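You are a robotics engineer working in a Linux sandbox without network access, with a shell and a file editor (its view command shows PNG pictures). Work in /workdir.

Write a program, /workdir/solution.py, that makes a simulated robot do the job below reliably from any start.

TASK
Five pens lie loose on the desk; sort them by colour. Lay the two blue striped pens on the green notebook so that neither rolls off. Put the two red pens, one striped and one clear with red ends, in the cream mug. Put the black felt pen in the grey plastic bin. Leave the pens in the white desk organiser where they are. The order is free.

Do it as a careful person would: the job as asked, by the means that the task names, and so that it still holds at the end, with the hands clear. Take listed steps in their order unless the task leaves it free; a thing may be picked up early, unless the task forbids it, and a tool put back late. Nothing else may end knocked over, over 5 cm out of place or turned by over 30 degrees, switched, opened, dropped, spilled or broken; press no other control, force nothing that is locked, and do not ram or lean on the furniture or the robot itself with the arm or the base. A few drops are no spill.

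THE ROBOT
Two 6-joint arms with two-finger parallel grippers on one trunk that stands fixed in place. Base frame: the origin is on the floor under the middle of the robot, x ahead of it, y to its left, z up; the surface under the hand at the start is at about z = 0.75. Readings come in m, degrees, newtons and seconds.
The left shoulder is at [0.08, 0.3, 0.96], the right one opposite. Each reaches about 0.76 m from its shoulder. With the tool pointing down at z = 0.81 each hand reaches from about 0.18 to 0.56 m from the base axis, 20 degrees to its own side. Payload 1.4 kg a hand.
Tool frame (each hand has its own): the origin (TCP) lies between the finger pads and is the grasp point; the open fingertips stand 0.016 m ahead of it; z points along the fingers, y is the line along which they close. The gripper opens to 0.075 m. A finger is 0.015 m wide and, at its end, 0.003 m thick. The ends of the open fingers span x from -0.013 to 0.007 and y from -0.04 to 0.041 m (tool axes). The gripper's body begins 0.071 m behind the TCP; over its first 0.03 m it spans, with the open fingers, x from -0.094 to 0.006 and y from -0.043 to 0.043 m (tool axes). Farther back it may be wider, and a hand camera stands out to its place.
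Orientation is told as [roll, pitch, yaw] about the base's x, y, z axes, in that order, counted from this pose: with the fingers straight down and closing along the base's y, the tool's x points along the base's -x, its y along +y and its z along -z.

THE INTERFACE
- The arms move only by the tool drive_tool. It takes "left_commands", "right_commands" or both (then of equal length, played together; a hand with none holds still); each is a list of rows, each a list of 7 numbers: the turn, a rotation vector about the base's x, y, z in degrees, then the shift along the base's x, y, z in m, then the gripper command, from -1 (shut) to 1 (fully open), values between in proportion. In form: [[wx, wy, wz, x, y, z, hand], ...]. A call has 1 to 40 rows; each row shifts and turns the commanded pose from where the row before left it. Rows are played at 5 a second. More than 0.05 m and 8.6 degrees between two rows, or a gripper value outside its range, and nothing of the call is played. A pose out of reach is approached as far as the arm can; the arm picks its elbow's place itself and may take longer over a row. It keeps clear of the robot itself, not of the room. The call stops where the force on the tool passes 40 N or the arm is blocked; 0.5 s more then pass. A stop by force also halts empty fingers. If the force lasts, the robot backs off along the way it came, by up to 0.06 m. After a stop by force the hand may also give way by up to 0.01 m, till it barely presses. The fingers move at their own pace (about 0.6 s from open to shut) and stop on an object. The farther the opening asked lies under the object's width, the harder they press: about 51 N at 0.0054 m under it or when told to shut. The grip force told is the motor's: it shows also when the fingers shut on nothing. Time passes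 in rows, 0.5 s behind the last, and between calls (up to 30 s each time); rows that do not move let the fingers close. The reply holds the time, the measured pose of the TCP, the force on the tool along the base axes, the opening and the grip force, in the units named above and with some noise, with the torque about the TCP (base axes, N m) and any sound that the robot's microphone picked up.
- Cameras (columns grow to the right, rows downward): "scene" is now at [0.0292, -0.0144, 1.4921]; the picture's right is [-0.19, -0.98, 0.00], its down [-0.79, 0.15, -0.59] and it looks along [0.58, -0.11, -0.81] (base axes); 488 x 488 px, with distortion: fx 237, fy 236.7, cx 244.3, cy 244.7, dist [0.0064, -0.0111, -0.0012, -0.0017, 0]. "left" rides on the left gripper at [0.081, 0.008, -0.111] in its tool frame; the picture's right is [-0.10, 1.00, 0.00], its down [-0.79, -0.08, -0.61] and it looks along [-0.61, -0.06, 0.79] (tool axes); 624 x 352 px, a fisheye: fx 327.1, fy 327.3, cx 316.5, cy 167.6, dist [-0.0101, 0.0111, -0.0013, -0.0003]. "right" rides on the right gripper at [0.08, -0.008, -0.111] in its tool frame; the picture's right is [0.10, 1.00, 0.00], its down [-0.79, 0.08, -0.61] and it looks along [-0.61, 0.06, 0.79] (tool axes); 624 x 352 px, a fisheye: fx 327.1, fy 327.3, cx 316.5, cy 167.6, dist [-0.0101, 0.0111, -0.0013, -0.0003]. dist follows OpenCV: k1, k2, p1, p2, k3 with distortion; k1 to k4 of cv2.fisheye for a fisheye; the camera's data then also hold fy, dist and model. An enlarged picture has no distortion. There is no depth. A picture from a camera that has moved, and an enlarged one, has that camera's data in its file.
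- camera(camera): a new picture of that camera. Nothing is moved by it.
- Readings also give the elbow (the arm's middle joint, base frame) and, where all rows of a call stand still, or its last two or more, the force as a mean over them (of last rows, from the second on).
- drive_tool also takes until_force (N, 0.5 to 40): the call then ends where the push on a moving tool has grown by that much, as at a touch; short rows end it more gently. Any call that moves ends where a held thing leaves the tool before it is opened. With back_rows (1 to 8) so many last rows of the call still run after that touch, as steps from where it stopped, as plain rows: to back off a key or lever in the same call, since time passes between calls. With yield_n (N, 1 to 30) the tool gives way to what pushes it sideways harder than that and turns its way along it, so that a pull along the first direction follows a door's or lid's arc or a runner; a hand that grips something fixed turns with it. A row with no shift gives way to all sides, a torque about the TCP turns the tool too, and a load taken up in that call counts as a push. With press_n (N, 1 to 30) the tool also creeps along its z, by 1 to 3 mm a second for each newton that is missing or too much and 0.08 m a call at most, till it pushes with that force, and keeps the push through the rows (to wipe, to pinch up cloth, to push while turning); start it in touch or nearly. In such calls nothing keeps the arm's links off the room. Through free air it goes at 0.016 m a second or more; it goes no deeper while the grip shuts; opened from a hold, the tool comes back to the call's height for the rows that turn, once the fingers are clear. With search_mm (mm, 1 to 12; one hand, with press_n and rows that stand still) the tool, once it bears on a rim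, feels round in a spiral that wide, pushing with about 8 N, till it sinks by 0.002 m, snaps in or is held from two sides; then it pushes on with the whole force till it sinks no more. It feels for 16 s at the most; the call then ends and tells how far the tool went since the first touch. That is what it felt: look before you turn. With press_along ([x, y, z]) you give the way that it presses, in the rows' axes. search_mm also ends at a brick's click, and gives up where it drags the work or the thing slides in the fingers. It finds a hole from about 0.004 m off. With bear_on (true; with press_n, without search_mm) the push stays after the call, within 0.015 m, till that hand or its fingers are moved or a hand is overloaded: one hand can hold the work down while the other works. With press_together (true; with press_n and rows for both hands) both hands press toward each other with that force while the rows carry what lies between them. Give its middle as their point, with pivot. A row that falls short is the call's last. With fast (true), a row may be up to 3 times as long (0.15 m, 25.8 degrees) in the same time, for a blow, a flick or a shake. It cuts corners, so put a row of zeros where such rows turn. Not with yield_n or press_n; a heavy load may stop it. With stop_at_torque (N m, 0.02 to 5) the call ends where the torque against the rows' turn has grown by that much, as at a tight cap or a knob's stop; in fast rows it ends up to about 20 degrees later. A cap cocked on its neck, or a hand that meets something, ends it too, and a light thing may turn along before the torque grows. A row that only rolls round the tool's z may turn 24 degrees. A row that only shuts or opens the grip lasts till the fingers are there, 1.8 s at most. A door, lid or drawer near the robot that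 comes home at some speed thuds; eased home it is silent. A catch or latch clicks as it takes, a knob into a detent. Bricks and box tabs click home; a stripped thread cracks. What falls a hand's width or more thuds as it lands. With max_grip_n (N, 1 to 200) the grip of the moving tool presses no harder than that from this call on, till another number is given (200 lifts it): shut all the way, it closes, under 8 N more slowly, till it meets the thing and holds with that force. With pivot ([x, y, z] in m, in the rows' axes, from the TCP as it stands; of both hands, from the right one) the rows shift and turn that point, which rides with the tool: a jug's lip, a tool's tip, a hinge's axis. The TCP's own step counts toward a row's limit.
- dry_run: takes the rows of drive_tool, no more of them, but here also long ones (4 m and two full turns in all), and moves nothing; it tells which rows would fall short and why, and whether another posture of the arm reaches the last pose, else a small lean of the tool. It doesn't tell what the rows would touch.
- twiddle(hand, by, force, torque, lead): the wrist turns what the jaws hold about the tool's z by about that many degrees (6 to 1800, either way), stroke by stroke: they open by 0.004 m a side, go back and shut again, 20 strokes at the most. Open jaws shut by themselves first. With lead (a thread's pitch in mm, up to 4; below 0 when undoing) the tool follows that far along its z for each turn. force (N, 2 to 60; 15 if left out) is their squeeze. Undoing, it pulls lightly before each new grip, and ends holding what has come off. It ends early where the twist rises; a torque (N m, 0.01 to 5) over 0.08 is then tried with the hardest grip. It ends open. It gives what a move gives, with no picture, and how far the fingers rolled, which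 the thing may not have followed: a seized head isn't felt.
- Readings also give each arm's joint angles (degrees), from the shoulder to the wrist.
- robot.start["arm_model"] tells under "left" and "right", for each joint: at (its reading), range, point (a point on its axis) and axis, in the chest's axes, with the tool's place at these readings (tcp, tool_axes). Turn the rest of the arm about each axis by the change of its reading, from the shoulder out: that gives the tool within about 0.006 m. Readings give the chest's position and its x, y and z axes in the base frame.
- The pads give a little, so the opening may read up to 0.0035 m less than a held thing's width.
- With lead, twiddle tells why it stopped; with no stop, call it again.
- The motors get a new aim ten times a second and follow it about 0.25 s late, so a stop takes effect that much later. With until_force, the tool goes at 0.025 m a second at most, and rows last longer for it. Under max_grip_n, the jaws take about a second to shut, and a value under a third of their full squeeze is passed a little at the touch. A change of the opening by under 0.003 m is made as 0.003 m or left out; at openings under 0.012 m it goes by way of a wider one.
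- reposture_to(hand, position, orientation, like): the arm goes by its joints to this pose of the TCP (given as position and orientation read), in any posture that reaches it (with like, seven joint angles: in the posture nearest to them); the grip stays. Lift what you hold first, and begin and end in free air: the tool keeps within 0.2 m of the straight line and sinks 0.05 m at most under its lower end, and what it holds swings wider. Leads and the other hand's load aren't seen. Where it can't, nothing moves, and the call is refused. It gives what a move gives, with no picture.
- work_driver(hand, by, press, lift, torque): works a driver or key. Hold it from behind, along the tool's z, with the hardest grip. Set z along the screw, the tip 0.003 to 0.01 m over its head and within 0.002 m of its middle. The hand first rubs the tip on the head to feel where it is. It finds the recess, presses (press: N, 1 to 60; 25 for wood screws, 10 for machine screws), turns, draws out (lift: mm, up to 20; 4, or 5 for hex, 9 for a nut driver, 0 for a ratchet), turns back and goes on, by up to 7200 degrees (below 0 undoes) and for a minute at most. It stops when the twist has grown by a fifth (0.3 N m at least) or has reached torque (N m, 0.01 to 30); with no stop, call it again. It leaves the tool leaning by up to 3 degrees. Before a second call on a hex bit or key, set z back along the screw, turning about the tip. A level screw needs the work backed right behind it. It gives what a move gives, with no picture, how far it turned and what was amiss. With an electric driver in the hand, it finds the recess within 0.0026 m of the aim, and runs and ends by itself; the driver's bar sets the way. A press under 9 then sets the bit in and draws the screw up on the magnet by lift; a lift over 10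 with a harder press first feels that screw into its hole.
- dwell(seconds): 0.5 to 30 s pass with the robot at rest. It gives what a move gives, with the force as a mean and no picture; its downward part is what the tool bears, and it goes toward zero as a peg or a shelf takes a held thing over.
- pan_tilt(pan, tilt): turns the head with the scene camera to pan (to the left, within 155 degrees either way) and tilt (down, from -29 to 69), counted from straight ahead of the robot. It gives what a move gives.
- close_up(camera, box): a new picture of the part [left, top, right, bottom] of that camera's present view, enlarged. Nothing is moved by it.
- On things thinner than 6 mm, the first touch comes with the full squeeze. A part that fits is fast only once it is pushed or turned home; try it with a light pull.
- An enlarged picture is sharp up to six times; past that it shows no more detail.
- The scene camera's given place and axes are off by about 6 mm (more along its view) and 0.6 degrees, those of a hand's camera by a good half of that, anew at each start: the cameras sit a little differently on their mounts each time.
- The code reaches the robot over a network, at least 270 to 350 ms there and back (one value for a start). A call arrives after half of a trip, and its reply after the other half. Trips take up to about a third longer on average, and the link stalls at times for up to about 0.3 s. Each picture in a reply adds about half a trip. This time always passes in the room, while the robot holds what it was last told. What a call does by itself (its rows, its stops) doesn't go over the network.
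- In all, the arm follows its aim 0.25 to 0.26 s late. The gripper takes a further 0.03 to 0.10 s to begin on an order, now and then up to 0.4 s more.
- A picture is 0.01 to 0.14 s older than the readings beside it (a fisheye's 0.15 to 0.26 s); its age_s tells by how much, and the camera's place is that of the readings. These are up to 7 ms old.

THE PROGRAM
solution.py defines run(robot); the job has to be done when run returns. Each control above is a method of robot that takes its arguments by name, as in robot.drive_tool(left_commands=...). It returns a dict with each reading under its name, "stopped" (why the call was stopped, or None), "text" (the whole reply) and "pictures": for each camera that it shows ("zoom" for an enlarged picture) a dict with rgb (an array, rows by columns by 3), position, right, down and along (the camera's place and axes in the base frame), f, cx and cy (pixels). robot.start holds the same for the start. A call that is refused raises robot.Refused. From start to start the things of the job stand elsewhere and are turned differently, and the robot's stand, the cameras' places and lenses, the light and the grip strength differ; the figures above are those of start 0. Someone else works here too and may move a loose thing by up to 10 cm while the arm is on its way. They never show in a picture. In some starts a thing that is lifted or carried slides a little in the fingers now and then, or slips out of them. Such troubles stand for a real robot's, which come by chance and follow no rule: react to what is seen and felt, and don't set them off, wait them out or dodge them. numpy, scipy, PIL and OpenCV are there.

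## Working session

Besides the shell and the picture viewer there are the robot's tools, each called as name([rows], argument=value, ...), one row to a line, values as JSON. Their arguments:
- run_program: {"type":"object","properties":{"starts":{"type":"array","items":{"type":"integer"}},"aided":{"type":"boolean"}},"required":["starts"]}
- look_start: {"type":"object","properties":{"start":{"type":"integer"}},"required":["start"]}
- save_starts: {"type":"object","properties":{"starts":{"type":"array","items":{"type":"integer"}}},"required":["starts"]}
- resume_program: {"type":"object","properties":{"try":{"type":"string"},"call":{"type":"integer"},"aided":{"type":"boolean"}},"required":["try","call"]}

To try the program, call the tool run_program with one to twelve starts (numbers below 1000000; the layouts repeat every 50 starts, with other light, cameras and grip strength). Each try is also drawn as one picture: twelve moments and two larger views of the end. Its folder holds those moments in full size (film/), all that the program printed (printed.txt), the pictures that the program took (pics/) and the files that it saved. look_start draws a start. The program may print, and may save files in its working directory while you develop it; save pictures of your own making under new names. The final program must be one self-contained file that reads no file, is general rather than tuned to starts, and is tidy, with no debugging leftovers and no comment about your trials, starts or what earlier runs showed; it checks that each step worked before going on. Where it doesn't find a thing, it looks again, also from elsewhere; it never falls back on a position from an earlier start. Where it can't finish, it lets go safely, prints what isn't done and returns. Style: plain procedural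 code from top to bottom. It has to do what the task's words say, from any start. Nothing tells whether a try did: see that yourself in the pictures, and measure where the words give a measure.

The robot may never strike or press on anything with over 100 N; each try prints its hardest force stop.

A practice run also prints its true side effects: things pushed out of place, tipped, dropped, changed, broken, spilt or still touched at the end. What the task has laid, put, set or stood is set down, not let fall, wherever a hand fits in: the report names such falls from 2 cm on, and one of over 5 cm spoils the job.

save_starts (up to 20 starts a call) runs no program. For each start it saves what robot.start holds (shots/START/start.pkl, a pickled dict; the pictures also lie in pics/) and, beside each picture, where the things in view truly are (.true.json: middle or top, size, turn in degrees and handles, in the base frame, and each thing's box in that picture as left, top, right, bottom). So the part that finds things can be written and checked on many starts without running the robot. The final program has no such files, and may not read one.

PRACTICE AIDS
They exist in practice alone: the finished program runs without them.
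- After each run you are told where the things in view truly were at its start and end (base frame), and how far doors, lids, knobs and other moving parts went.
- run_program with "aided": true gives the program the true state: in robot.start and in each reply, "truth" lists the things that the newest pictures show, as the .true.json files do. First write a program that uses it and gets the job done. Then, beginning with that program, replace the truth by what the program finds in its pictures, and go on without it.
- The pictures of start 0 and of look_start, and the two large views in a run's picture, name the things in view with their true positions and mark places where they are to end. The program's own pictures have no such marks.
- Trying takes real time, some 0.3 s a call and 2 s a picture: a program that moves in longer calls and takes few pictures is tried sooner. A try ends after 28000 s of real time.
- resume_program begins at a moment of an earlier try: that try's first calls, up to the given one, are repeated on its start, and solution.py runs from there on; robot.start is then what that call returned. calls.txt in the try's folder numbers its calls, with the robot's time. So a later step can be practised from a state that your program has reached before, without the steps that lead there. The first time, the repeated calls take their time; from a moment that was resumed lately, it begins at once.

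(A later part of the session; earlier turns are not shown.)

View /workdir/dev/a.png

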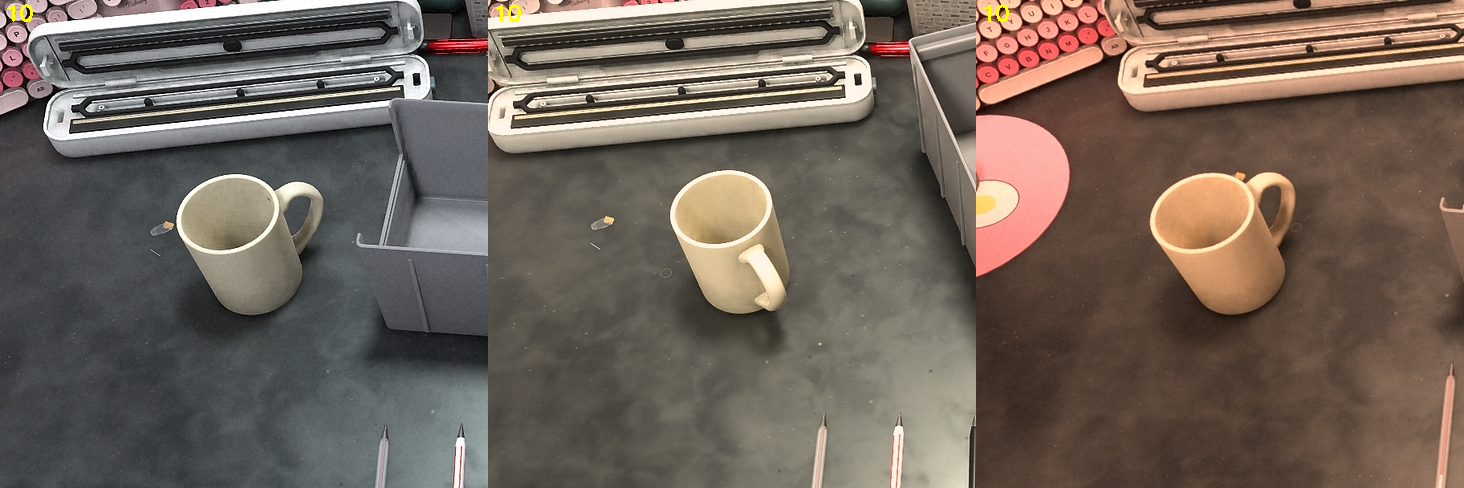

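```bash
cd /workdir; cat build.sh; wc -l src/*.py; cat src/p1_model.py src/p1b_search.py
```

```text
#!/bin/bash
# usage: build.sh [dbg]
cd /workdir; cat src/p1_model.py src/p1b_search.py src/p2_vision.py src/p3_plan.py src/p4_motion.py src/p5_job.py > dev/lib.py
cp dev/lib.py solution.py; [ "$1" = dbg ] && cat src/dbg.py >> solution.py
python3 -c "import ast;ast.parse(open('solution.py').read())" && wc -l solution.py
   47 src/collect.py
  126 src/dbg.py
  140 src/p1_model.py
   20 src/p1b_search.py
  338 src/p2_vision.py
  214 src/p3_plan.py
  348 src/p4_motion.py
  179 src/p5_job.py
 1412 total
"""Sort five loose pens: blue onto the notebook, red into the mug, black into the bin.

The head camera finds the things, the pens serve as marks that tie both arms to its view, and each
grasp is chosen together with the pose in which that pen can be set down. Units are metres and degrees.
"""
from functools import partial
from itertools import product

import cv2
import numpy as np
from scipy import ndimage
from scipy.optimize import least_squares
from scipy.spatial.transform import Rotation

# ---------------------------------------------------------------- the things

DESK = 0.75
DESK_MIDDLE = np.array([0.53, 0.0, DESK])  # of the part that the arms can reach
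UP = np.array([0.0, 0.0, 1.0])
PEN_RADIUS, PEN_HALF = 0.004, 0.073
PEN_MARKS = np.array([-0.068, 0.0615])  # middle of the cap and end of the barrel, from the pen's middle
BOOK_HALF, BOOK_HEIGHT = np.array([0.105, 0.0765]), 0.013
MUG_RADIUS, MUG_HEIGHT = 0.039, 0.095
BIN_HALF, BIN_HEIGHT = np.array([0.1175, 0.075]), 0.125
# Side, back, low front and front cheek of the bin: middle (u, |v|), half sizes and height.
BIN_WALLS = [(0, 0.0715, 0.1175, 0.0035, 0.125), (-0.1125, 0, 0.005, 0.075, 0.125),
             (0.1135, 0, 0.004, 0.075, 0.072), (0.114, 0.067, 0.0035, 0.008, 0.125)]
FLOOR = {"desk": 0.0, "notebook": BOOK_HEIGHT, "mug": 0.006, "bin": 0.003}
GOAL = {"blue": "notebook", "red": "mug", "black": "bin"}
COUNT = {"blue": 2, "red": 2, "black": 1}
MOST_MOVES, MOST_FAILURES = 24, 10  # in all, and in a row

# ---------------------------------------------------------------- the arms

SIDE = {"left": 1.0, "right": -1.0}
DOWN = np.diag([-1.0, 1.0, -1.0])
LIMITS = np.array([[-120, 120], [-88, 118], [25, 175], [-88, 88], [-88, 88], [-118, 118]], float)
UPPER_ARM, FOREARM, FOREARM_BEND, WRIST_LINK = 0.264, np.hypot(0.245, 0.06), np.arctan2(0.06, 0.245), 0.074
WRIST_TO_TCP = np.array([0.044, 0.0, 0.1663])
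PINCH = np.array([0.0, 0.0, 0.010])  # where a pen taken from a flat top sits in the tool frame
FULL_OPENING = 0.075
TRUNK_FRONT, TRUNK_TOP = 0.155, 0.865
REACH = 0.68  # from a shoulder, for a pen on the desk


def beads(first, last, count):
    """A row of spheres (x, y, z, radius), given in millimetres."""
    return np.linspace(first, last, count) / 1000


FINGER = np.vstack([beads([-7, 1, 12, 4], [1, 1, 12, 4], 2), beads([-14, 2, 0, 5], [1, 2, 0, 5], 2),
                    beads([-24, 4, -14, 6], [-1, 4, -14, 6], 3), beads([-38, 6, -29, 8], [-4, 6, -29, 8], 4),
                    beads([-53, 9, -44, 11], [-8, 9, -44, 11], 4), beads([-70, 12, -62, 15], [-12, 12, -62, 15], 4)])
PALM = np.vstack([beads([-80, -35, -84, 15], [-80, 35, -84, 15], 5), beads([-8, -35, -84, 15], [-8, 35, -84, 15], 5),
                  beads([-44, -28, -88, 22], [-44, 28, -88, 22], 3), beads([-44, 0, -105, 33], [-44, 0, -180, 36], 4),
                  beads([-5, 0, -122, 9], [60, 0, -118, 10], 4), beads([85, 0, -115, 23], [85, 0, -115, 23], 1)])
WRIST = np.vstack([beads([65, 0, 0, 42], [55, 0, 40, 36], 2), beads([0, 0, 74, 42], [-36, 0, 0, 22], 3)])
BELOW_ELBOW = beads([0, 0, 45, 55], [210, 0, 60, 38], 6)
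ABOVE_ELBOW = beads([0, 0, 0, 50], [0, 0, -180, 40], 4)


def turn(axes, angles):
    return Rotation.from_euler(axes, angles, degrees=True).as_matrix()


def swing(vector):
    return Rotation.from_rotvec(vector, degrees=True).as_matrix()


def heading(yaw):
    a = np.radians(yaw)
    return np.stack([np.cos(a), np.sin(a), 0 * a], -1)


def bearing(vector):
    return np.degrees(np.arctan2(vector[..., 1], vector[..., 0]))


def local(points, thing):
    """Points in the frame of a thing that stands on the desk."""
    return (points - thing["centre"]) @ turn("z", thing["yaw"])


def carried(origin, axes, points):
    """Points given in moving frames, in the base frame."""
    return origin[:, None] + points[..., :3] @ axes.transpose(0, 2, 1)


def arm_model(hand, errors):
    """An arm whose joint zeros, shoulder and camera mount are off by these 18 numbers."""
    return {"hand": hand, "zeros": errors[:6], "shoulder": [0.06, 0.3 * SIDE[hand], 0.96] + errors[6:9],
            "shoulder axes": swing(errors[9:12]), "mount": errors[12:]}


AS_READ = {hand: arm_model(hand, np.zeros(18)) for hand in SIDE}


def forward(arm, joints):
    """TCP positions and tool axes for rows of six joint readings."""
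    q = np.atleast_2d(joints) + arm["zeros"]
    a = np.radians(q)
    fore, wrist = a[:, 1] + a[:, 2] - FOREARM_BEND, a[:, 1:4].sum(1)
    out = 0.02 + UPPER_ARM * np.sin(a[:, 1]) + FOREARM * np.sin(fore) + WRIST_LINK * np.sin(wrist)
    up = UPPER_ARM * np.cos(a[:, 1]) + FOREARM * np.cos(fore) + WRIST_LINK * np.cos(wrist)
    axes = turn("ZYX", np.c_[q[:, 0], np.degrees(wrist) - 180, q[:, 4]]) @ turn("z", q[:, 5:]) @ DOWN
    tcp = out[:, None] * heading(q[:, 0]) + up[:, None] * UP + axes @ WRIST_TO_TCP
    return arm["shoulder"] + tcp @ arm["shoulder axes"].T, arm["shoulder axes"] @ axes


def inverse(arm, position, axes):
    """Joint readings for rows of tool poses, and the degrees left to the nearest limit (below 0: out of reach)."""
    axes = arm["shoulder axes"].T @ np.reshape(axes, (-1, 3, 3))
    wrist = (position - arm["shoulder"]) @ arm["shoulder axes"] - axes @ WRIST_TO_TCP
    m = turn("z", -bearing(wrist)[:, None]) @ axes @ DOWN
    pitch = np.arctan2(m[:, 0, 2], m[:, 2, 2])
    out = np.hypot(wrist[:, 0], wrist[:, 1]) - 0.02 + WRIST_LINK * np.sin(pitch)
    up = wrist[:, 2] + WRIST_LINK * np.cos(pitch)
    stretch = (out ** 2 + up ** 2 - UPPER_ARM ** 2 - FOREARM ** 2) / (2 * UPPER_ARM * FOREARM)
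    bend = np.arccos(np.clip(stretch, -1, 1))
    lift = np.arctan2(out, up) - np.arctan2(FOREARM * np.sin(bend), UPPER_ARM + FOREARM * np.cos(bend))
    elbow = bend + FOREARM_BEND
    angles = np.c_[lift, elbow, pitch + np.pi - lift - elbow,
                   np.arcsin(np.clip(-m[:, 1, 2], -1, 1)), np.arctan2(m[:, 1, 0], m[:, 1, 1])]
    q = np.c_[bearing(wrist), np.degrees(angles)] - arm["zeros"]
    return q, np.minimum(q - LIMITS[:, 0], LIMITS[:, 1] - q).min(1) - 100 * np.maximum(stretch - 1, 0)


def arm_spheres(arm, joints, opening, held=None):
    """Middles and radii of the spheres that cover the fingers (listed first), the hand, its pen and the arm."""
    tcp, axes = forward(arm, joints)
    q, base = np.atleast_2d(joints) + arm["zeros"], arm["shoulder axes"]
    finger = FINGER + [0, opening / 2, 0, 0]
    tool = np.vstack([finger, finger * [1, -1, 1, 1], PALM])
    if held is not None:
        tool = np.vstack([tool, np.insert(held[0], 3, PEN_RADIUS, axis=1)])
    upper, fore, wrist = (base @ turn("ZY", np.c_[q[:, 0], q[:, 1:2 + i].sum(1) - 90 * i]) for i in range(3))
    elbow = arm["shoulder"] + 0.02 * heading(q[:, 0]) + UPPER_ARM * upper[:, :, 2]
    parts = [carried(tcp, axes, tool), carried(tcp - axes @ WRIST_TO_TCP, wrist, WRIST),
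             carried(elbow, fore, BELOW_ELBOW), carried(elbow, upper, ABOVE_ELBOW)]
    return np.concatenate(parts, 1), np.r_[tool[:, 3], WRIST[:, 3], BELOW_ELBOW[:, 3], ABOVE_ELBOW[:, 3]]
def search(cost, low, high, tribes=8, rounds=80):
    """Differential evolution in separate tribes of 30; cost takes rows of parameters."""
    rng = np.random.default_rng(0)
    low, high, count = np.array(low, float), np.array(high, float), 30 * tribes
    rows = rng.uniform(low, high, (6 * count, len(low)))
    costs = cost(rows)
    keep = rng.permutation(np.argsort(costs)[:count])
    rows, costs, tribe = rows[keep], costs[keep], np.arange(count) // 30
    for _ in range(rounds):
        leader = 30 * tribe + np.argsort(costs.reshape(-1, 30), axis=1)[tribe, rng.integers(5, size=count)]
        one, other = 30 * tribe + rng.integers(30, size=(2, count))
        trial = rows + rng.uniform(0.4, 0.9, (count, 1)) * (rows[leader] - rows + rows[one] - rows[other])
        trial = np.where(rng.random(rows.shape) < 0.9, trial, rows)
        trial = np.where(trial < low, (rows + low) / 2, np.where(trial > high, (rows + high) / 2, trial))
        trial_costs = cost(trial)
        better = trial_costs < costs
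        rows[better], costs[better] = trial[better], trial_costs[better]
    return rows[costs.argmin()], costs.min()
```

```bash
cd /workdir; cat src/p2_vision.py
```

```text
# ---------------------------------------------------------------- pictures

def camera_axes(picture):
    return np.array([picture["right"], picture["down"], picture["along"]])


def sight_lines(picture, points):
    """Points of the base frame in the camera's own frame."""
    return (points - picture["position"]) @ camera_axes(picture).T


def project(picture, points):
    """Pixels at which points of the base frame show."""
    x, y, z = np.moveaxis(sight_lines(picture, points), -1, 0)
    if picture.get("model") == "fisheye":
        r = np.hypot(x, y) + 1e-12
        angle = np.arctan2(r, z)
        scale = angle * np.polyval([*picture["dist"][::-1], 1], angle ** 2) / r
    else:
        scale = 1 / np.maximum(z, 1e-3)
    return np.stack([x * scale * picture["f"] + picture["cx"],
                     y * scale * picture.get("fy", picture["f"]) + picture["cy"]], -1)


def sample(picture, points, layer="log"):
    """A layer of the picture, read at a two-dimensional array of points."""
    pixels = project(picture, points).astype(np.float32)
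    return cv2.remap(picture[layer], pixels[..., 0], pixels[..., 1], cv2.INTER_LINEAR, borderMode=cv2.BORDER_REPLICATE)


def visible(picture, points):
    return sample(picture, points, "clear") > 0.5


def colour_cast(rgb):
    """The commonest tint of a picture, which is that of the grey desk."""
    log = np.log(rgb[(rgb.max(2) < 230) & (rgb.min(2) > 25)][::7] + 12.0)
    if not len(log):
        return np.zeros(3)
    tints = log - log.mean(1, keepdims=True)
    cast = np.median(tints, 0)
    for _ in range(5):
        off = np.linalg.norm(tints - cast, axis=1)
        cast = np.median(tints[off <= np.percentile(off, 40)], 0)
    return cast


def develop(picture, cast):
    """Add two layers: the white-balanced log of the colours, and a mask of the pixels that can be used."""
    clear = np.zeros(picture["rgb"].shape[:2], np.float32)
    clear[2:-2, 2:-2] = 1
    return dict(picture, log=(np.log(picture["rgb"] + 12.0) - cast).astype(np.float32), clear=clear)


def tint(log, colour):
    r, g, b = log[..., 0], log[..., 1], log[..., 2]
    if colour == "red":
        return r - g - 1.5 * np.maximum(np.abs(g - b - 0.12) - 0.13, 0)
    if colour == "blue":
        return 0.75 * np.minimum(b - r, 3 * (b - g))
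    if colour == "cream":
        return g - b - 2 * np.maximum(np.abs(r - g - 0.06) - 0.06, 0)
    return g - np.maximum(r, b)


def level_grid(centre, half, step, z):
    """A square of points at height z; rows run along x and columns along y."""
    ticks = np.arange(-round(half / step), round(half / step) + 1) * step
    x, y = np.meshgrid(centre[0] + ticks, centre[1] + ticks, indexing="ij")
    return np.dstack([x, y, np.full_like(x, z)])


def shifted(image, rows, columns):
    """The image as read so many rows and columns farther on."""
    return cv2.warpAffine(image, np.array([[1, 0, -columns], [0, 1, -rows]], float), image.shape[1::-1],
                          borderMode=cv2.BORDER_REPLICATE)


# ---------------------------------------------------------------- finding the notebook, the mug and the bin

def by_score(thing):
    return -thing["score"]


def find_notebook(picture, centre, half):
    """Fit the cover's rectangle to the green patch."""
    step = 0.002
    grid = level_grid(centre, half, step, DESK + BOOK_HEIGHT)
    seen = visible(picture, grid)
    green = (tint(cv2.GaussianBlur(sample(picture, grid), (0, 0), 1), "green") > 0.2) & seen
    green = ndimage.binary_fill_holes(ndimage.binary_opening(green, iterations=3))
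    labels, count = ndimage.label(green)
    if not count:
        return None
    patch = labels == 1 + np.bincount(labels.ravel())[1:].argmax()
    if patch.sum() * step ** 2 < 0.006:
        return None
    middle = grid[patch].mean(0)
    near = seen & (np.linalg.norm(grid - middle, axis=2) < 0.22)
    points, votes = grid[near][::3], np.where(green[near][::3], 1.0, -1.0)

    def misfit(rows):
        inner = BOOK_HALF - np.abs((points[:, :2] - rows[:, None, :2]) @ turn("z", rows[:, 2:])[:, :2, :2])
        return -np.clip(inner.min(2) / 0.004 + 0.5, 0, 1) @ votes

    low, high = np.r_[middle[:2] - 0.08, -100], np.r_[middle[:2] + 0.08, 100]
    best, score = search(misfit, low, high, tribes=1, rounds=35)
    return {"centre": np.r_[best[:2], DESK], "yaw": best[2], "score": -score * 3 * step ** 2 / (4 * BOOK_HALF.prod())}


def find_mug(picture, centre, half):
    """Fit the outline of an upright cylinder to the cream patch, then see on which side the handle is."""
    step = 0.0015
    grid = level_grid(centre, half, step, DESK + MUG_HEIGHT)
    log = cv2.GaussianBlur(picture["log"], (0, 0), 1)
    bright = log.mean(2) - np.percentile(log.mean(2), 25)
    cream = np.clip(np.minimum((tint(log, "cream") - 0.1) / 0.04, (bright - 0.25) / 0.1), -1, 1)
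    picture = dict(picture, cream=(cream * picture["clear"]).astype(np.float32))
    votes = sample(picture, grid, "cream")
    rim = grid[np.unravel_index(cv2.blur(votes, (45, 45)).argmax(), votes.shape)]
    offsets = level_grid([0, 0], 0.14, step, 0)
    eye = picture["position"]
    for _ in range(2):
        outside = np.full(offsets.shape[:2], 1.0)
        for depth in np.linspace(0, MUG_HEIGHT - 0.006, 12):
            shrink = (eye[2] - rim[2]) / (eye[2] - rim[2] + depth)
            slide = (eye - rim) * (1 - shrink) * [1, 1, 0]
            outside = np.minimum(outside, np.linalg.norm(offsets - slide, axis=2) - MUG_RADIUS * shrink)
        kernel = (outside < 0).astype(np.float32) - ((outside > 0) & (outside < 0.006))
        fit = cv2.filter2D(votes, -1, kernel, borderType=cv2.BORDER_CONSTANT) / np.abs(kernel).sum()
        rim = grid[np.unravel_index(fit.argmax(), fit.shape)]
    if fit.max() < 0.3:
        return None
    foot = np.r_[rim[:2], DESK]
    yaws, bow = np.arange(0.0, 360, 4), np.radians(np.linspace(-70, 70, 12))
    handle = (foot + heading(yaws)[:, None] * (0.042 + 0.029 * np.cos(bow))[:, None]
              + UP * (0.052 + 0.027 * np.sin(bow))[:, None])
    on_rim_level = eye + (handle - eye) * ((rim[2] - eye[2]) / (handle[..., 2:] - eye[2]))
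    cells = np.moveaxis((on_rim_level - rim - offsets[0, 0])[..., :2] / step, 2, 0)
    sticks_out = ndimage.map_coordinates(outside, cells, order=1, mode="nearest") > 0.003
    support = ndimage.uniform_filter1d((sample(picture, handle, "cream") * sticks_out).sum(1), 3, mode="wrap")
    return {"centre": foot, "yaw": yaws[support.argmax()], "score": fit.max()}


def fit_bin_rim(picture, centre, half, yaw):
    """The best place for a bin that faces this way: a bright rim on three sides of a plain inside."""
    step = 0.002
    grid = level_grid([0, 0], half, step, DESK + BIN_HEIGHT) @ turn("z", yaw).T + [centre[0], centre[1], 0]
    light, plain, clear = cv2.split(sample(picture, grid, "bin"))
    length, width = (BIN_HALF - 0.0015) / step

    def rim(rows, columns, size):
        rises = [light - shifted(light, sign * rows / step, sign * columns / step) for sign in (0.006, -0.006)]
        line = np.clip(rises[0] / 0.15, -0.5, 1) + np.clip(rises[1] / 0.15, -0.5, 1)
        return cv2.blur(line / 2 * clear + 0.25 * (1 - clear), size)

    long_rim, short_rim = rim(0, 1, (1, int(1.95 * length) | 1)), rim(1, 0, (int(1.9 * width) | 1, 1))
    sides = np.array([shifted(long_rim, 0, width), shifted(long_rim, 0, -width), shifted(short_rim, -length, 0)])
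    inside = cv2.blur(plain * clear + 0.6 * (1 - clear), (int(1.7 * width) | 1, int(1.7 * length) | 1))
    fit = (sides.mean(0) + sides.min(0)) / 2 * inside
    return {"centre": grid[np.unravel_index(fit.argmax(), fit.shape)] - BIN_HEIGHT * UP, "yaw": yaw, "score": fit.max()}


def with_edges(picture):
    """Add a layer that tells how clearly an edge passes each pixel, as a vector at twice the edge's angle."""
    light = cv2.GaussianBlur(picture["log"].mean(2), (0, 0), 0.7)
    down, right = np.gradient(light)
    tensor = cv2.GaussianBlur(np.dstack([down ** 2 - right ** 2, -2 * down * right, down ** 2 + right ** 2]), (0, 0), 1)
    return dict(picture, edges=tensor[..., :2] / (tensor[..., 2:] + 0.035 ** 2))


def outline(picture, name, thing):
    """The top edges and the silhouette of a thing as this camera sees it, in short pieces in the thing's frame."""
    box = np.array([[1, 1], [-1, 1], [-1, -1], [1, -1]])
    if name == "bin":
        notch = [[BIN_HALF[0] - 0.002, v, z] for v, z in ((-0.061, 0.125), (-0.061, 0.071), (0.061, 0.071), (0.061, 0.125))]
        top = np.vstack([np.c_[box * (BIN_HALF - 0.0015), np.full(4, BIN_HEIGHT)], notch])
        foot = np.c_[box * (BIN_HALF - 0.006), np.zeros(4)]
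    elif name == "mug":
        foot = (MUG_RADIUS - 0.001) * heading(np.arange(0, 360, 15.0))
        top = foot + MUG_HEIGHT * UP
    else:
        foot = np.c_[box * BOOK_HALF, np.zeros(4)]
        top = foot + BOOK_HEIGHT * UP
    corners = np.vstack([top, foot])
    pixels = project(picture, thing["centre"] + corners @ turn("z", thing["yaw"]).T)
    hull = cv2.convexHull(pixels.astype(np.float32), returnPoints=False).ravel()
    edges = [(i, (i + 1) % len(top)) for i in range(len(top))]
    edges += [edge for edge in zip(hull, np.roll(hull, 1)) if max(edge) >= len(top)]
    pieces = []
    for i, j in edges:
        points = np.linspace(corners[i], corners[j], 2 + int(np.linalg.norm(corners[i] - corners[j]) / 0.006))
        pieces += zip(points, points[1:])
    return np.array(pieces)


def edge_support(picture, pieces, places):
    """For rows of (x, y, yaw): how well an edge of the picture runs along each piece, and whether it is in view."""
    origin, axes = places * [1, 1, 0] + DESK * UP, turn("z", places[:, 2:])
    first, last = carried(origin, axes, pieces[:, 0]), carried(origin, axes, pieces[:, 1])
    wanted = heading(2 * bearing(project(picture, last) - project(picture, first)))[..., :2]
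    return (sample(picture, (first + last) / 2, "edges") * wanted).sum(2), visible(picture, (first + last) / 2)


def fit_bin_outline(picture, rough):
    """Shift and turn the bin a little until its outline lies on edges of the picture."""
    pieces = outline(picture, "bin", rough)

    def misfit(places):
        support, seen = edge_support(picture, pieces, places)
        return -np.where(seen, support, 0.35).mean(1)

    guess, reach = np.r_[rough["centre"][:2], rough["yaw"]], np.array([0.018, 0.018, 3.5])
    best, cost = search(misfit, guess - reach, guess + reach, tribes=3, rounds=25)
    return {"centre": np.r_[best[:2], DESK], "yaw": best[2], "score": -cost}


def find_bin(picture, centre, half):
    """Turn the rim through all headings and try the whole outline on the best; the yaw points to the low front."""
    light = picture["log"].mean(2)
    smooth = cv2.GaussianBlur(picture["log"], (0, 0), 1)
    rough = cv2.blur(np.abs(smooth.mean(2) - cv2.GaussianBlur(light, (0, 0), 2.5)), (5, 5))
    plain = (rough < 0.05) & (np.ptp(smooth, axis=2) < 0.16) & (light > np.percentile(light, 20) + 0.15)
    picture = dict(with_edges(picture), bin=np.dstack([cv2.GaussianBlur(light, (0, 0), 0.7), plain, picture["clear"]]))
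    rims = sorted((fit_bin_rim(picture, centre, half, yaw) for yaw in np.arange(0, 360, 2.5)), key=by_score)
    best = min((fit_bin_outline(picture, dict(rim, yaw=rim["yaw"] + flip)) for rim in rims[:8] for flip in (0, 180)),
               key=by_score)
    return best if best["score"] > 0.5 else None


FINDERS = {"notebook": find_notebook, "mug": find_mug, "bin": find_bin}


# ---------------------------------------------------------------- finding pens

ACROSS = np.linspace(-0.006, 0.006, 17)


def pen_strips(picture, cap, yaws, along):
    """The picture on strips that leave the cap at these headings: heading by along by across by colour."""
    axes = heading(np.atleast_1d(yaws))[:, None, None]
    points = cap + along[:, None, None] * axes + ACROSS[:, None] * np.cross(UP, axes)
    return sample(picture, points.reshape(len(axes), -1, 3)).reshape(points.shape)


def straightness(picture, cap, yaws, first=0.012, last=0.12):
    """How steadily edges, light or dark, run along both sides of such strips (0 to 1)."""
    strips = pen_strips(picture, cap, yaws, np.linspace(first, last, 30))
    edges = np.tanh((strips[:, :, 2:] - strips[:, :, :-2]) / 0.15).mean(1) ** 2
    return np.sqrt(np.minimum(edges[:, :6].mean((1, 2)), edges[:, -6:].mean((1, 2))))


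def centre_on_pen(picture, cap, yaw, colour):
    """Turn a rough guess along the barrel and shift it to the middle of the coloured cap or the black barrel."""
    for reach in 4, 1.5:
        along = np.linspace(0.02, 0.11, 30) if colour == "black" else np.linspace(-0.003, 0.003, 7)
        yaws, pivot = yaw + np.linspace(-reach, reach, 21), cap + along.mean() * heading(yaw)
        strips = pen_strips(picture, pivot, yaws, np.linspace(0.012, 0.12, 55) - along.mean())
        yaw = yaws[(np.diff(strips.mean(1), axis=1) ** 2).sum((1, 2)).argmax()]
        section = pen_strips(picture, pivot, yaw, along - along.mean())[0].mean(0)
        weight = -section.mean(1) if colour == "black" else tint(section, colour)
        weight = np.clip(weight - max(weight[:7].min(), weight[-7:].min()), 1e-6, 0.3) * (np.abs(ACROSS) < 0.005)
        cap = pivot - along.mean() * heading(yaw) + ACROSS @ weight / weight.sum() * heading(yaw + 90)
    return cap, yaw


def trace_pen(picture, cap, yaw, colour):
    """Measure the cap and the end of the barrel from a rough guess; None if no such pen lies there."""
    cap, yaw = centre_on_pen(picture, cap, yaw, colour)
    along = np.arange(-0.06, 0.2, 0.0005)
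    core = pen_strips(picture, cap, yaw, along)[0, :, 5:-5].mean(1)
    barrel = ndimage.uniform_filter1d(-core.mean(1) if colour == "black" else core.max(1), 11)

    def peak(values, low, high):
        values = np.where((along > low) & (along < high), values, -9)
        return along[values.argmax()], values.max()

    if colour == "black":
        band, mark = peak(np.minimum(np.roll(barrel, 12), np.roll(barrel, -12)) - barrel, -0.03, 0.045)
        start = band - 0.008
    else:
        start, mark = peak(ndimage.uniform_filter1d(tint(core, colour), 21), -0.008, 0.008)
    end, drop = peak(np.roll(barrel, 6) - np.roll(barrel, -6), start + 0.113, start + 0.146)
    marks = cap + np.outer([start, end], heading(yaw))
    body, before, beyond = (straightness(picture, marks[0], yaw, *span)[0]
                            for span in ((0.012, 0.12), (-0.035, -0.008), (0.145, 0.175)))
    return {"colour": colour, "centre": marks.mean(0) - PEN_MARKS.mean() * heading(yaw), "marks": marks,
            "yaw": bearing(heading(yaw)), "score": mark, "f": [body, before, beyond, mark, drop, end - start]} if visible(picture, marks[None]).all() else None


def coloured_cap_guesses(picture, grid, top, colour):
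    """Each small spot of the colour, with the heading at which a barrel leaves it."""
    strength = cv2.GaussianBlur(np.maximum(tint(top, colour), 0), (0, 0), 1.5)
    spots = ((strength == ndimage.maximum_filter(strength, 7)) & (strength > 0.14 + cv2.blur(strength, (31, 31)))
             & visible(picture, grid))
    yaws = np.arange(0, 360, 1.5)
    return [(cap, yaws[straightness(picture, cap, yaws).argmax()]) for cap in grid[spots]]


def dark_bar_guesses(grid, top):
    """Both ends of each dark bar that is about as long as a pen."""
    light = cv2.GaussianBlur(top.mean(2), (0, 0), 1.3)[::2, ::2].copy()
    best, best_yaw = np.zeros(light.shape), np.zeros(light.shape)
    ticks = np.arange(-49, 49.1, 0.5)
    for yaw in np.arange(0.0, 180, 3):
        x, y, _ = heading(yaw)
        ridge = np.minimum(shifted(light, -3.5 * y, 3.5 * x), shifted(light, 3.5 * y, -3.5 * x)) - light
        kernel = np.zeros((101, 101), np.float32)
        np.add.at(kernel, tuple(np.rint(50 + np.outer([x, y], ticks)).astype(int)), np.where(np.abs(ticks) <= 33, 1, -1))
        fit = cv2.filter2D(np.clip(ridge, -0.1, 0.3), -1, kernel / 133, borderType=cv2.BORDER_CONSTANT)
        best_yaw[fit > best] = yaw
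        best = np.maximum(best, fit)
    guesses = []
    for row, column in zip(*np.nonzero((best > 0.1) & (best == ndimage.maximum_filter(best, 15)))):
        for yaw in best_yaw[row, column] + np.array([0, 180]):
            guesses.append((grid[2 * row, 2 * column] - 0.062 * heading(yaw), yaw))
    return guesses


def same_pen(one, other, slack=0.006):
    apart = local(other["centre"], one)
    return one["colour"] == other["colour"] and abs(apart[0]) < 0.05 and abs(apart[1]) < slack


def find_pens(picture, centre, half, z, colours=tuple(COUNT)):
    """The pens that lie level, with their axes at height z, in a square around the centre."""
    grid = level_grid(centre, half, 0.001, z)
    top = sample(picture, grid)
    pens = []
    for colour in colours:
        guesses = dark_bar_guesses(grid, top) if colour == "black" else coloured_cap_guesses(picture, grid, top, colour)
        traced = [trace_pen(picture, cap, yaw, colour) for cap, yaw in guesses]
        for pen in sorted(filter(None, traced), key=by_score):
            if not any(same_pen(known, pen) for known in pens):
                pens.append(pen)
    return pens
```

```bash
cd /workdir; cat src/p3_plan.py
```

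```text
# ---------------------------------------------------------------- planning
# A grip is (slide, tilt): how far the pen's middle lies ahead of the fingertips, and how far the
# fingers lean forward along the pen.

ROOM, ROOM_IN_BIN = 0.02, 0.014
GRASP_OPENING, RELEASE_OPENING = 0.034, 0.02
HOVER = {"mug": 0.12, "bin": 0.145}
FLAT_TOPS = {"notebook": BOOK_HALF, "desk": np.array([0.11, 0.16])}  # "desk" is the free patch where the pens lay
AWKWARD, TOO_COSTLY = 70, 200


def distance_to_things(points, world):
    """Distance of points from the trunk, the walls of the bin and the mug, and the mug's handle."""
    squares = [np.maximum(points[..., 0] - TRUNK_FRONT, 0) ** 2 + np.maximum(points[..., 2] - TRUNK_TOP, 0) ** 2]
    if world["bin"]:
        u, v, z = np.moveaxis(local(points, world["bin"]), -1, 0)
        squares += [np.maximum(np.abs(u - mid_u) - half_u, 0) ** 2 + np.maximum(np.abs(np.abs(v) - mid_v) - half_v, 0) ** 2
                    + np.maximum(z - top, 0) ** 2 for mid_u, mid_v, half_u, half_v, top in BIN_WALLS]
    if world["mug"]:
        u, v, z = np.moveaxis(local(points, world["mug"]), -1, 0)
        squares.append(np.maximum(np.abs(np.hypot(u, v) - MUG_RADIUS + 0.0025) - 0.0025, 0) ** 2
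                       + np.maximum(z - MUG_HEIGHT, 0) ** 2)
        squares.append(np.maximum(np.abs(u - 0.058) - 0.019, 0) ** 2 + np.maximum(np.abs(v) - 0.007, 0) ** 2
                       + np.maximum(z - 0.085, 0) ** 2)
    return np.sqrt(np.min(squares, 0))


def distance_to_flat_things(points, things):
    """Distance of points from these pens and notebooks."""
    gaps = [np.ones(points.shape[:-1])]
    for thing in things:
        core = [PEN_HALF, 0, 0] if "colour" in thing else np.r_[BOOK_HALF, BOOK_HEIGHT] - PEN_RADIUS
        gaps.append(np.linalg.norm(np.maximum(np.abs(local(points, thing)) - core, 0), axis=-1))
    return np.min(gaps, 0) - PEN_RADIUS


def other_pens(pen, world):
    return [other for other in world["pens"] if other is not pen]


def flat_neighbours(pen, world):
    """The low things on which a finger could land beside this pen."""
    return other_pens(pen, world) + ([world["notebook"]] if world["notebook"] and pen["support"] == "desk" else [])


def outside_rectangle(points, thing, half):
    return (np.abs(local(points, thing)[..., :2]) - half).max(-1)


def lack(have, want):
    """A cost that is 0 with room enough, 100 with none, and goes on rising."""
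    short = np.maximum(1 - have / want, 0)
    return 100 * np.minimum(short ** 2, short)


def pen_in_tool(slide, tilt):
    """Points along a held pen."""
    a = np.radians(np.atleast_1d(tilt))
    along = np.atleast_1d(slide)[:, None] + np.linspace(-0.071, 0.071, 15)
    return PINCH + along[..., None] * np.c_[-np.cos(a), 0 * a, np.sin(a)][:, None]


def level_pose(centre, yaw, slide, tilt):
    """Tool poses that have a held pen lie level at this place."""
    yaw, slide, tilt = np.broadcast_arrays(*np.atleast_1d(yaw, slide, tilt))
    axes = turn("ZY", np.c_[yaw, -tilt]) @ DOWN
    return centre - slide[:, None] * heading(yaw) - axes @ PINCH, axes


def pose_cost(arm, position, axes, opening, world, held=None, flat_things=(), room=ROOM):
    """How much the arm and a held pen lack of their room and reach at rows of tool poses."""
    joints, spare = inverse(arm, position, axes)
    middles, radii = arm_spheres(arm, joints, opening)
    gaps = distance_to_things(middles, world) - radii
    fingers = 2 * len(FINGER)
    cost = (lack(spare, 7) + lack(gaps.min(1), room) + lack(gaps, ROOM).mean(1)
            + lack((middles[..., 2] - radii)[:, fingers:].min(1) - DESK, ROOM)
            + lack((distance_to_flat_things(middles[:, :fingers], flat_things) - radii[:fingers]).min(1), 0.008) / 6)
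    if held is not None:
        cost += lack(distance_to_things(carried(position, axes, held), world).min(1) - PEN_RADIUS, room)
    return cost


def grasp_cost(arm, pen, yaw, slide, tilt, world):
    """What it costs to take a pen with these grips; upright fingers at its middle are best."""
    position, axes = level_pose(pen["centre"], yaw, slide, tilt)
    beside = flat_neighbours(pen, world)
    return (pose_cost(arm, position, axes, GRASP_OPENING, world, flat_things=beside)
            + pose_cost(arm, position - 0.05 * axes[:, :, 2], axes, GRASP_OPENING, world)
            + 2 * lack(distance_to_flat_things(position + axes @ PINCH, beside), GRASP_OPENING / 2)
            + (tilt / 30) ** 2 + 2 * (slide / 0.05) ** 2)


def straddle(pinch, across, beside):
    """The opening and the sideways shift that put each fingertip in the middle of the free strip beside a pen."""
    offsets = np.linspace(0.006, GRASP_OPENING / 2, 23)
    tips = pinch + np.multiply.outer(np.outer([1, -1], offsets + 0.003), across)
    one, other = offsets[np.minimum(distance_to_flat_things(tips, beside), offsets - PEN_RADIUS).argmax(1)]
    return one + other, across * (one - other) / 2


def view_poses(arm, point, aim, yaw, world):
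    """Free poses that have a point at aim in the tool frame, the more upright ones first."""
    tilts, rolls = (a.ravel() for a in np.meshgrid(np.arange(-12, 61, 12), [0, 14, -14]))
    axes = turn("ZYX", np.c_[np.full(len(tilts), yaw), -tilts, rolls]) @ DOWN
    positions = point - axes @ aim
    costs = pose_cost(arm, positions, axes, FULL_OPENING, world) + np.abs(tilts) / 12 + np.abs(rolls) / 10
    return [(positions[i], axes[i]) for i in np.argsort(costs) if costs[i] < 50]


def release_way(arm, goal, world, rows):
    """The tool poses on the way down to where a pen is let go. A row holds the grip and the pen's x and y; then its
    yaw on a flat top, or, in a container, its height, three angles of the hand and the hand's extra lean higher up."""
    slide, tilt, x, y = rows.T[:4]
    floor = DESK + FLOOR[goal]
    if goal in FLAT_TOPS:
        position, axes = level_pose(np.c_[x, y, np.full(len(rows), floor + PEN_RADIUS)], rows[:, 4], slide, tilt)
        return [(position + 0.04 * UP, axes), (position, axes)]
    height, pitch, sway, roll, lean = rows.T[4:]
    yaw = np.full(len(rows), bearing(world[goal]["centre"] - arm["shoulder"]))
    way = []
    for part in 1, 0.7, 0.45, 0.2, 0:
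        axes = turn("ZYX", np.c_[yaw, -pitch - max(part - 0.2, 0) * lean, sway]) @ turn("z", roll[:, None]) @ DOWN
        pen = pen_in_tool(slide, tilt) @ axes.transpose(0, 2, 1)
        foot = floor + 0.003 + height + part * (HOVER[goal] - height)
        way.append((np.c_[np.c_[x, y] - pen.mean(1)[:, :2], foot - pen[..., 2].min(1)], axes))
    return way


def release_bounds(goal, world):
    x, y, _ = world[goal]["centre"]
    if goal in FLAT_TOPS:
        yaw = 150 if goal == "notebook" else 20
        return [x - 0.08, y - 0.08, -yaw], [x + 0.08, y + 0.08, yaw]
    reach = 0.02 if goal == "mug" else 0.1
    return [x - reach, y - reach, 0, -25, -70, -115, 0], [x + reach, y + reach, 0.03, 100, 70, 115, 35]


def corner_cost(pen):
    """How far pens, given in the bin's frame, are from standing near a back corner and leaning toward it."""
    ends = np.where(pen[:, :1, 2:] < pen[:, -1:, 2:], pen[:, [0, -1]], pen[:, [-1, 0]])
    to_walls = np.dstack([ends[..., 0] + 0.107, 0.068 - ends[..., 1] * np.sign(ends[:, :1, 1])])
    return (lack(0.046 - to_walls[:, 0], 0.018) + lack(to_walls[:, 0] - to_walls[:, 1], 0.018)).sum(1)


def release_cost(arm, goal, standing, world, rows):
    """What it costs to let go there: lack of room on the way down, nearness to an edge and the pen's fall."""
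    *way, (position, axes) = release_way(arm, goal, world, rows)
    held = pen_in_tool(rows[:, 0], rows[:, 1])
    pen = carried(position, axes, held)
    room = ROOM_IN_BIN if goal == "bin" else ROOM
    cost = (pose_cost(arm, position, axes, RELEASE_OPENING, world, held, world["pens"], room)
            + sum(pose_cost(arm, *pose, RELEASE_OPENING, world, held, room=room) for pose in way) / 2)
    if goal in FLAT_TOPS:
        margin = -outside_rectangle(pen, world[goal], FLAT_TOPS[goal])
        middle = margin[:, margin.shape[1] // 2]
        if goal == "desk" and world["notebook"]:
            cost += lack(outside_rectangle(pen, world["notebook"], BOOK_HALF).min(1), 0.03)
        return (cost + lack(margin.min(1), 0.03) + lack(middle, 0.056) + 100 * middle
                + lack(distance_to_flat_things(pen, world["pens"]).min(1), 0.04))
    if goal == "bin":
        cost += lack(-outside_rectangle(pen, world[goal], BIN_HALF).max(1), 0.015)
        if standing:
            cost += 25 + corner_cost(local(pen, world[goal]))
    fall = pen[..., 2].mean(1) - DESK - FLOOR[goal] - (0.064 if standing else PEN_RADIUS)
    return cost + 500 * fall + lack(0.05 - fall, 0.02) + 300 * rows[:, 4] + rows[:, 8] / 20 + 30 * axes[:, 2, 1] ** 2


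def plan_release(arm, goal, world, least_grip, most_grip, grip_cost=lambda slide, tilt: 0):
    """The best grip within these bounds together with the pose in which to let go."""
    low, high = release_bounds(goal, world)
    found = [search(lambda rows: grip_cost(rows[:, 0], rows[:, 1]) + release_cost(arm, goal, standing, world, rows),
                    [*least_grip, *low], [*most_grip, *high], *((3, 60) if goal in FLAT_TOPS else (8, 140)))
             for standing in {"mug": [True], "bin": [False, True]}.get(goal, [False])]
    best, cost = min(found, key=lambda one: one[1])
    way = [(position[0], axes[0]) for position, axes in release_way(arm, goal, world, best[None])]
    return {"arm": arm, "goal": goal, "grip": best[:2], "way": way, "cost": cost}


def plan_transfer(arms, pen, goal, world):
    """Choose the hand, the end of the pen and the grip that take it to the goal best."""
    world = dict(world, pens=other_pens(pen, world))
    plans = [{"cost": np.inf}]
    for arm, yaw, end in product(arms, (pen["yaw"], pen["yaw"] + 180), (-0.058, 0)):
        least, most = (end, -22), (end + 0.058, 42)
        grip_cost = partial(grasp_cost, arm, pen, yaw, world=world)
        slides, tilts = np.meshgrid(*np.linspace(least, most, 7).T)
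        if grip_cost(slides.ravel(), tilts.ravel()).min() < min(TOO_COSTLY, *(plan["cost"] for plan in plans)):
            plans.append(dict(plan_release(arm, goal, world, least, most, grip_cost), pen=pen, yaw=yaw))
    return min(plans, key=lambda plan: plan["cost"])


def plan_path(arm, start, end, world, held):
    """Joint angles by which to go from start to end clear of the things; None if there is no such way."""
    steps = np.linspace(0, 1, 13)[1:, None]
    ends = forward(arm, [start, end])[0]
    nearest = 0.14 if held is None else ends[:, 0].min() - 0.07  # off the head's mast; a pen stays over the desk

    def path_cost(via):
        via = via[:, None]
        joints = np.concatenate([start + steps * (via - start), via + steps[:-1] * (end - via)], 1).reshape(-1, 6)
        position = forward(arm, joints)[0]
        middles, radii = arm_spheres(arm, joints, arm["opening"], held)
        gaps = np.minimum(distance_to_things(middles, world), middles[..., 2] - DESK - 0.005) - radii
        free = np.linalg.norm(position[:, None] - ends, axis=2).min(1)
        cost = lack(gaps.min(1), np.minimum(0.012 + 0.4 * free, 0.04)) + lack(position[:, 0] - nearest, 0.04)
        return cost.reshape(len(via), -1).max(1)

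    middle = (start + end) / 2
    if path_cost(middle[None])[0] < 1:
        return [end]
    low, high = np.maximum(middle - 60, LIMITS[:, 0] + 6), np.minimum(middle + 60, LIMITS[:, 1] - 6)
    via, _ = search(lambda rows: path_cost(rows) + np.linalg.norm(rows - middle, axis=1) / 15, low, high, 3, 25)
    return [via, end] if path_cost(via[None])[0] < 40 else None
```

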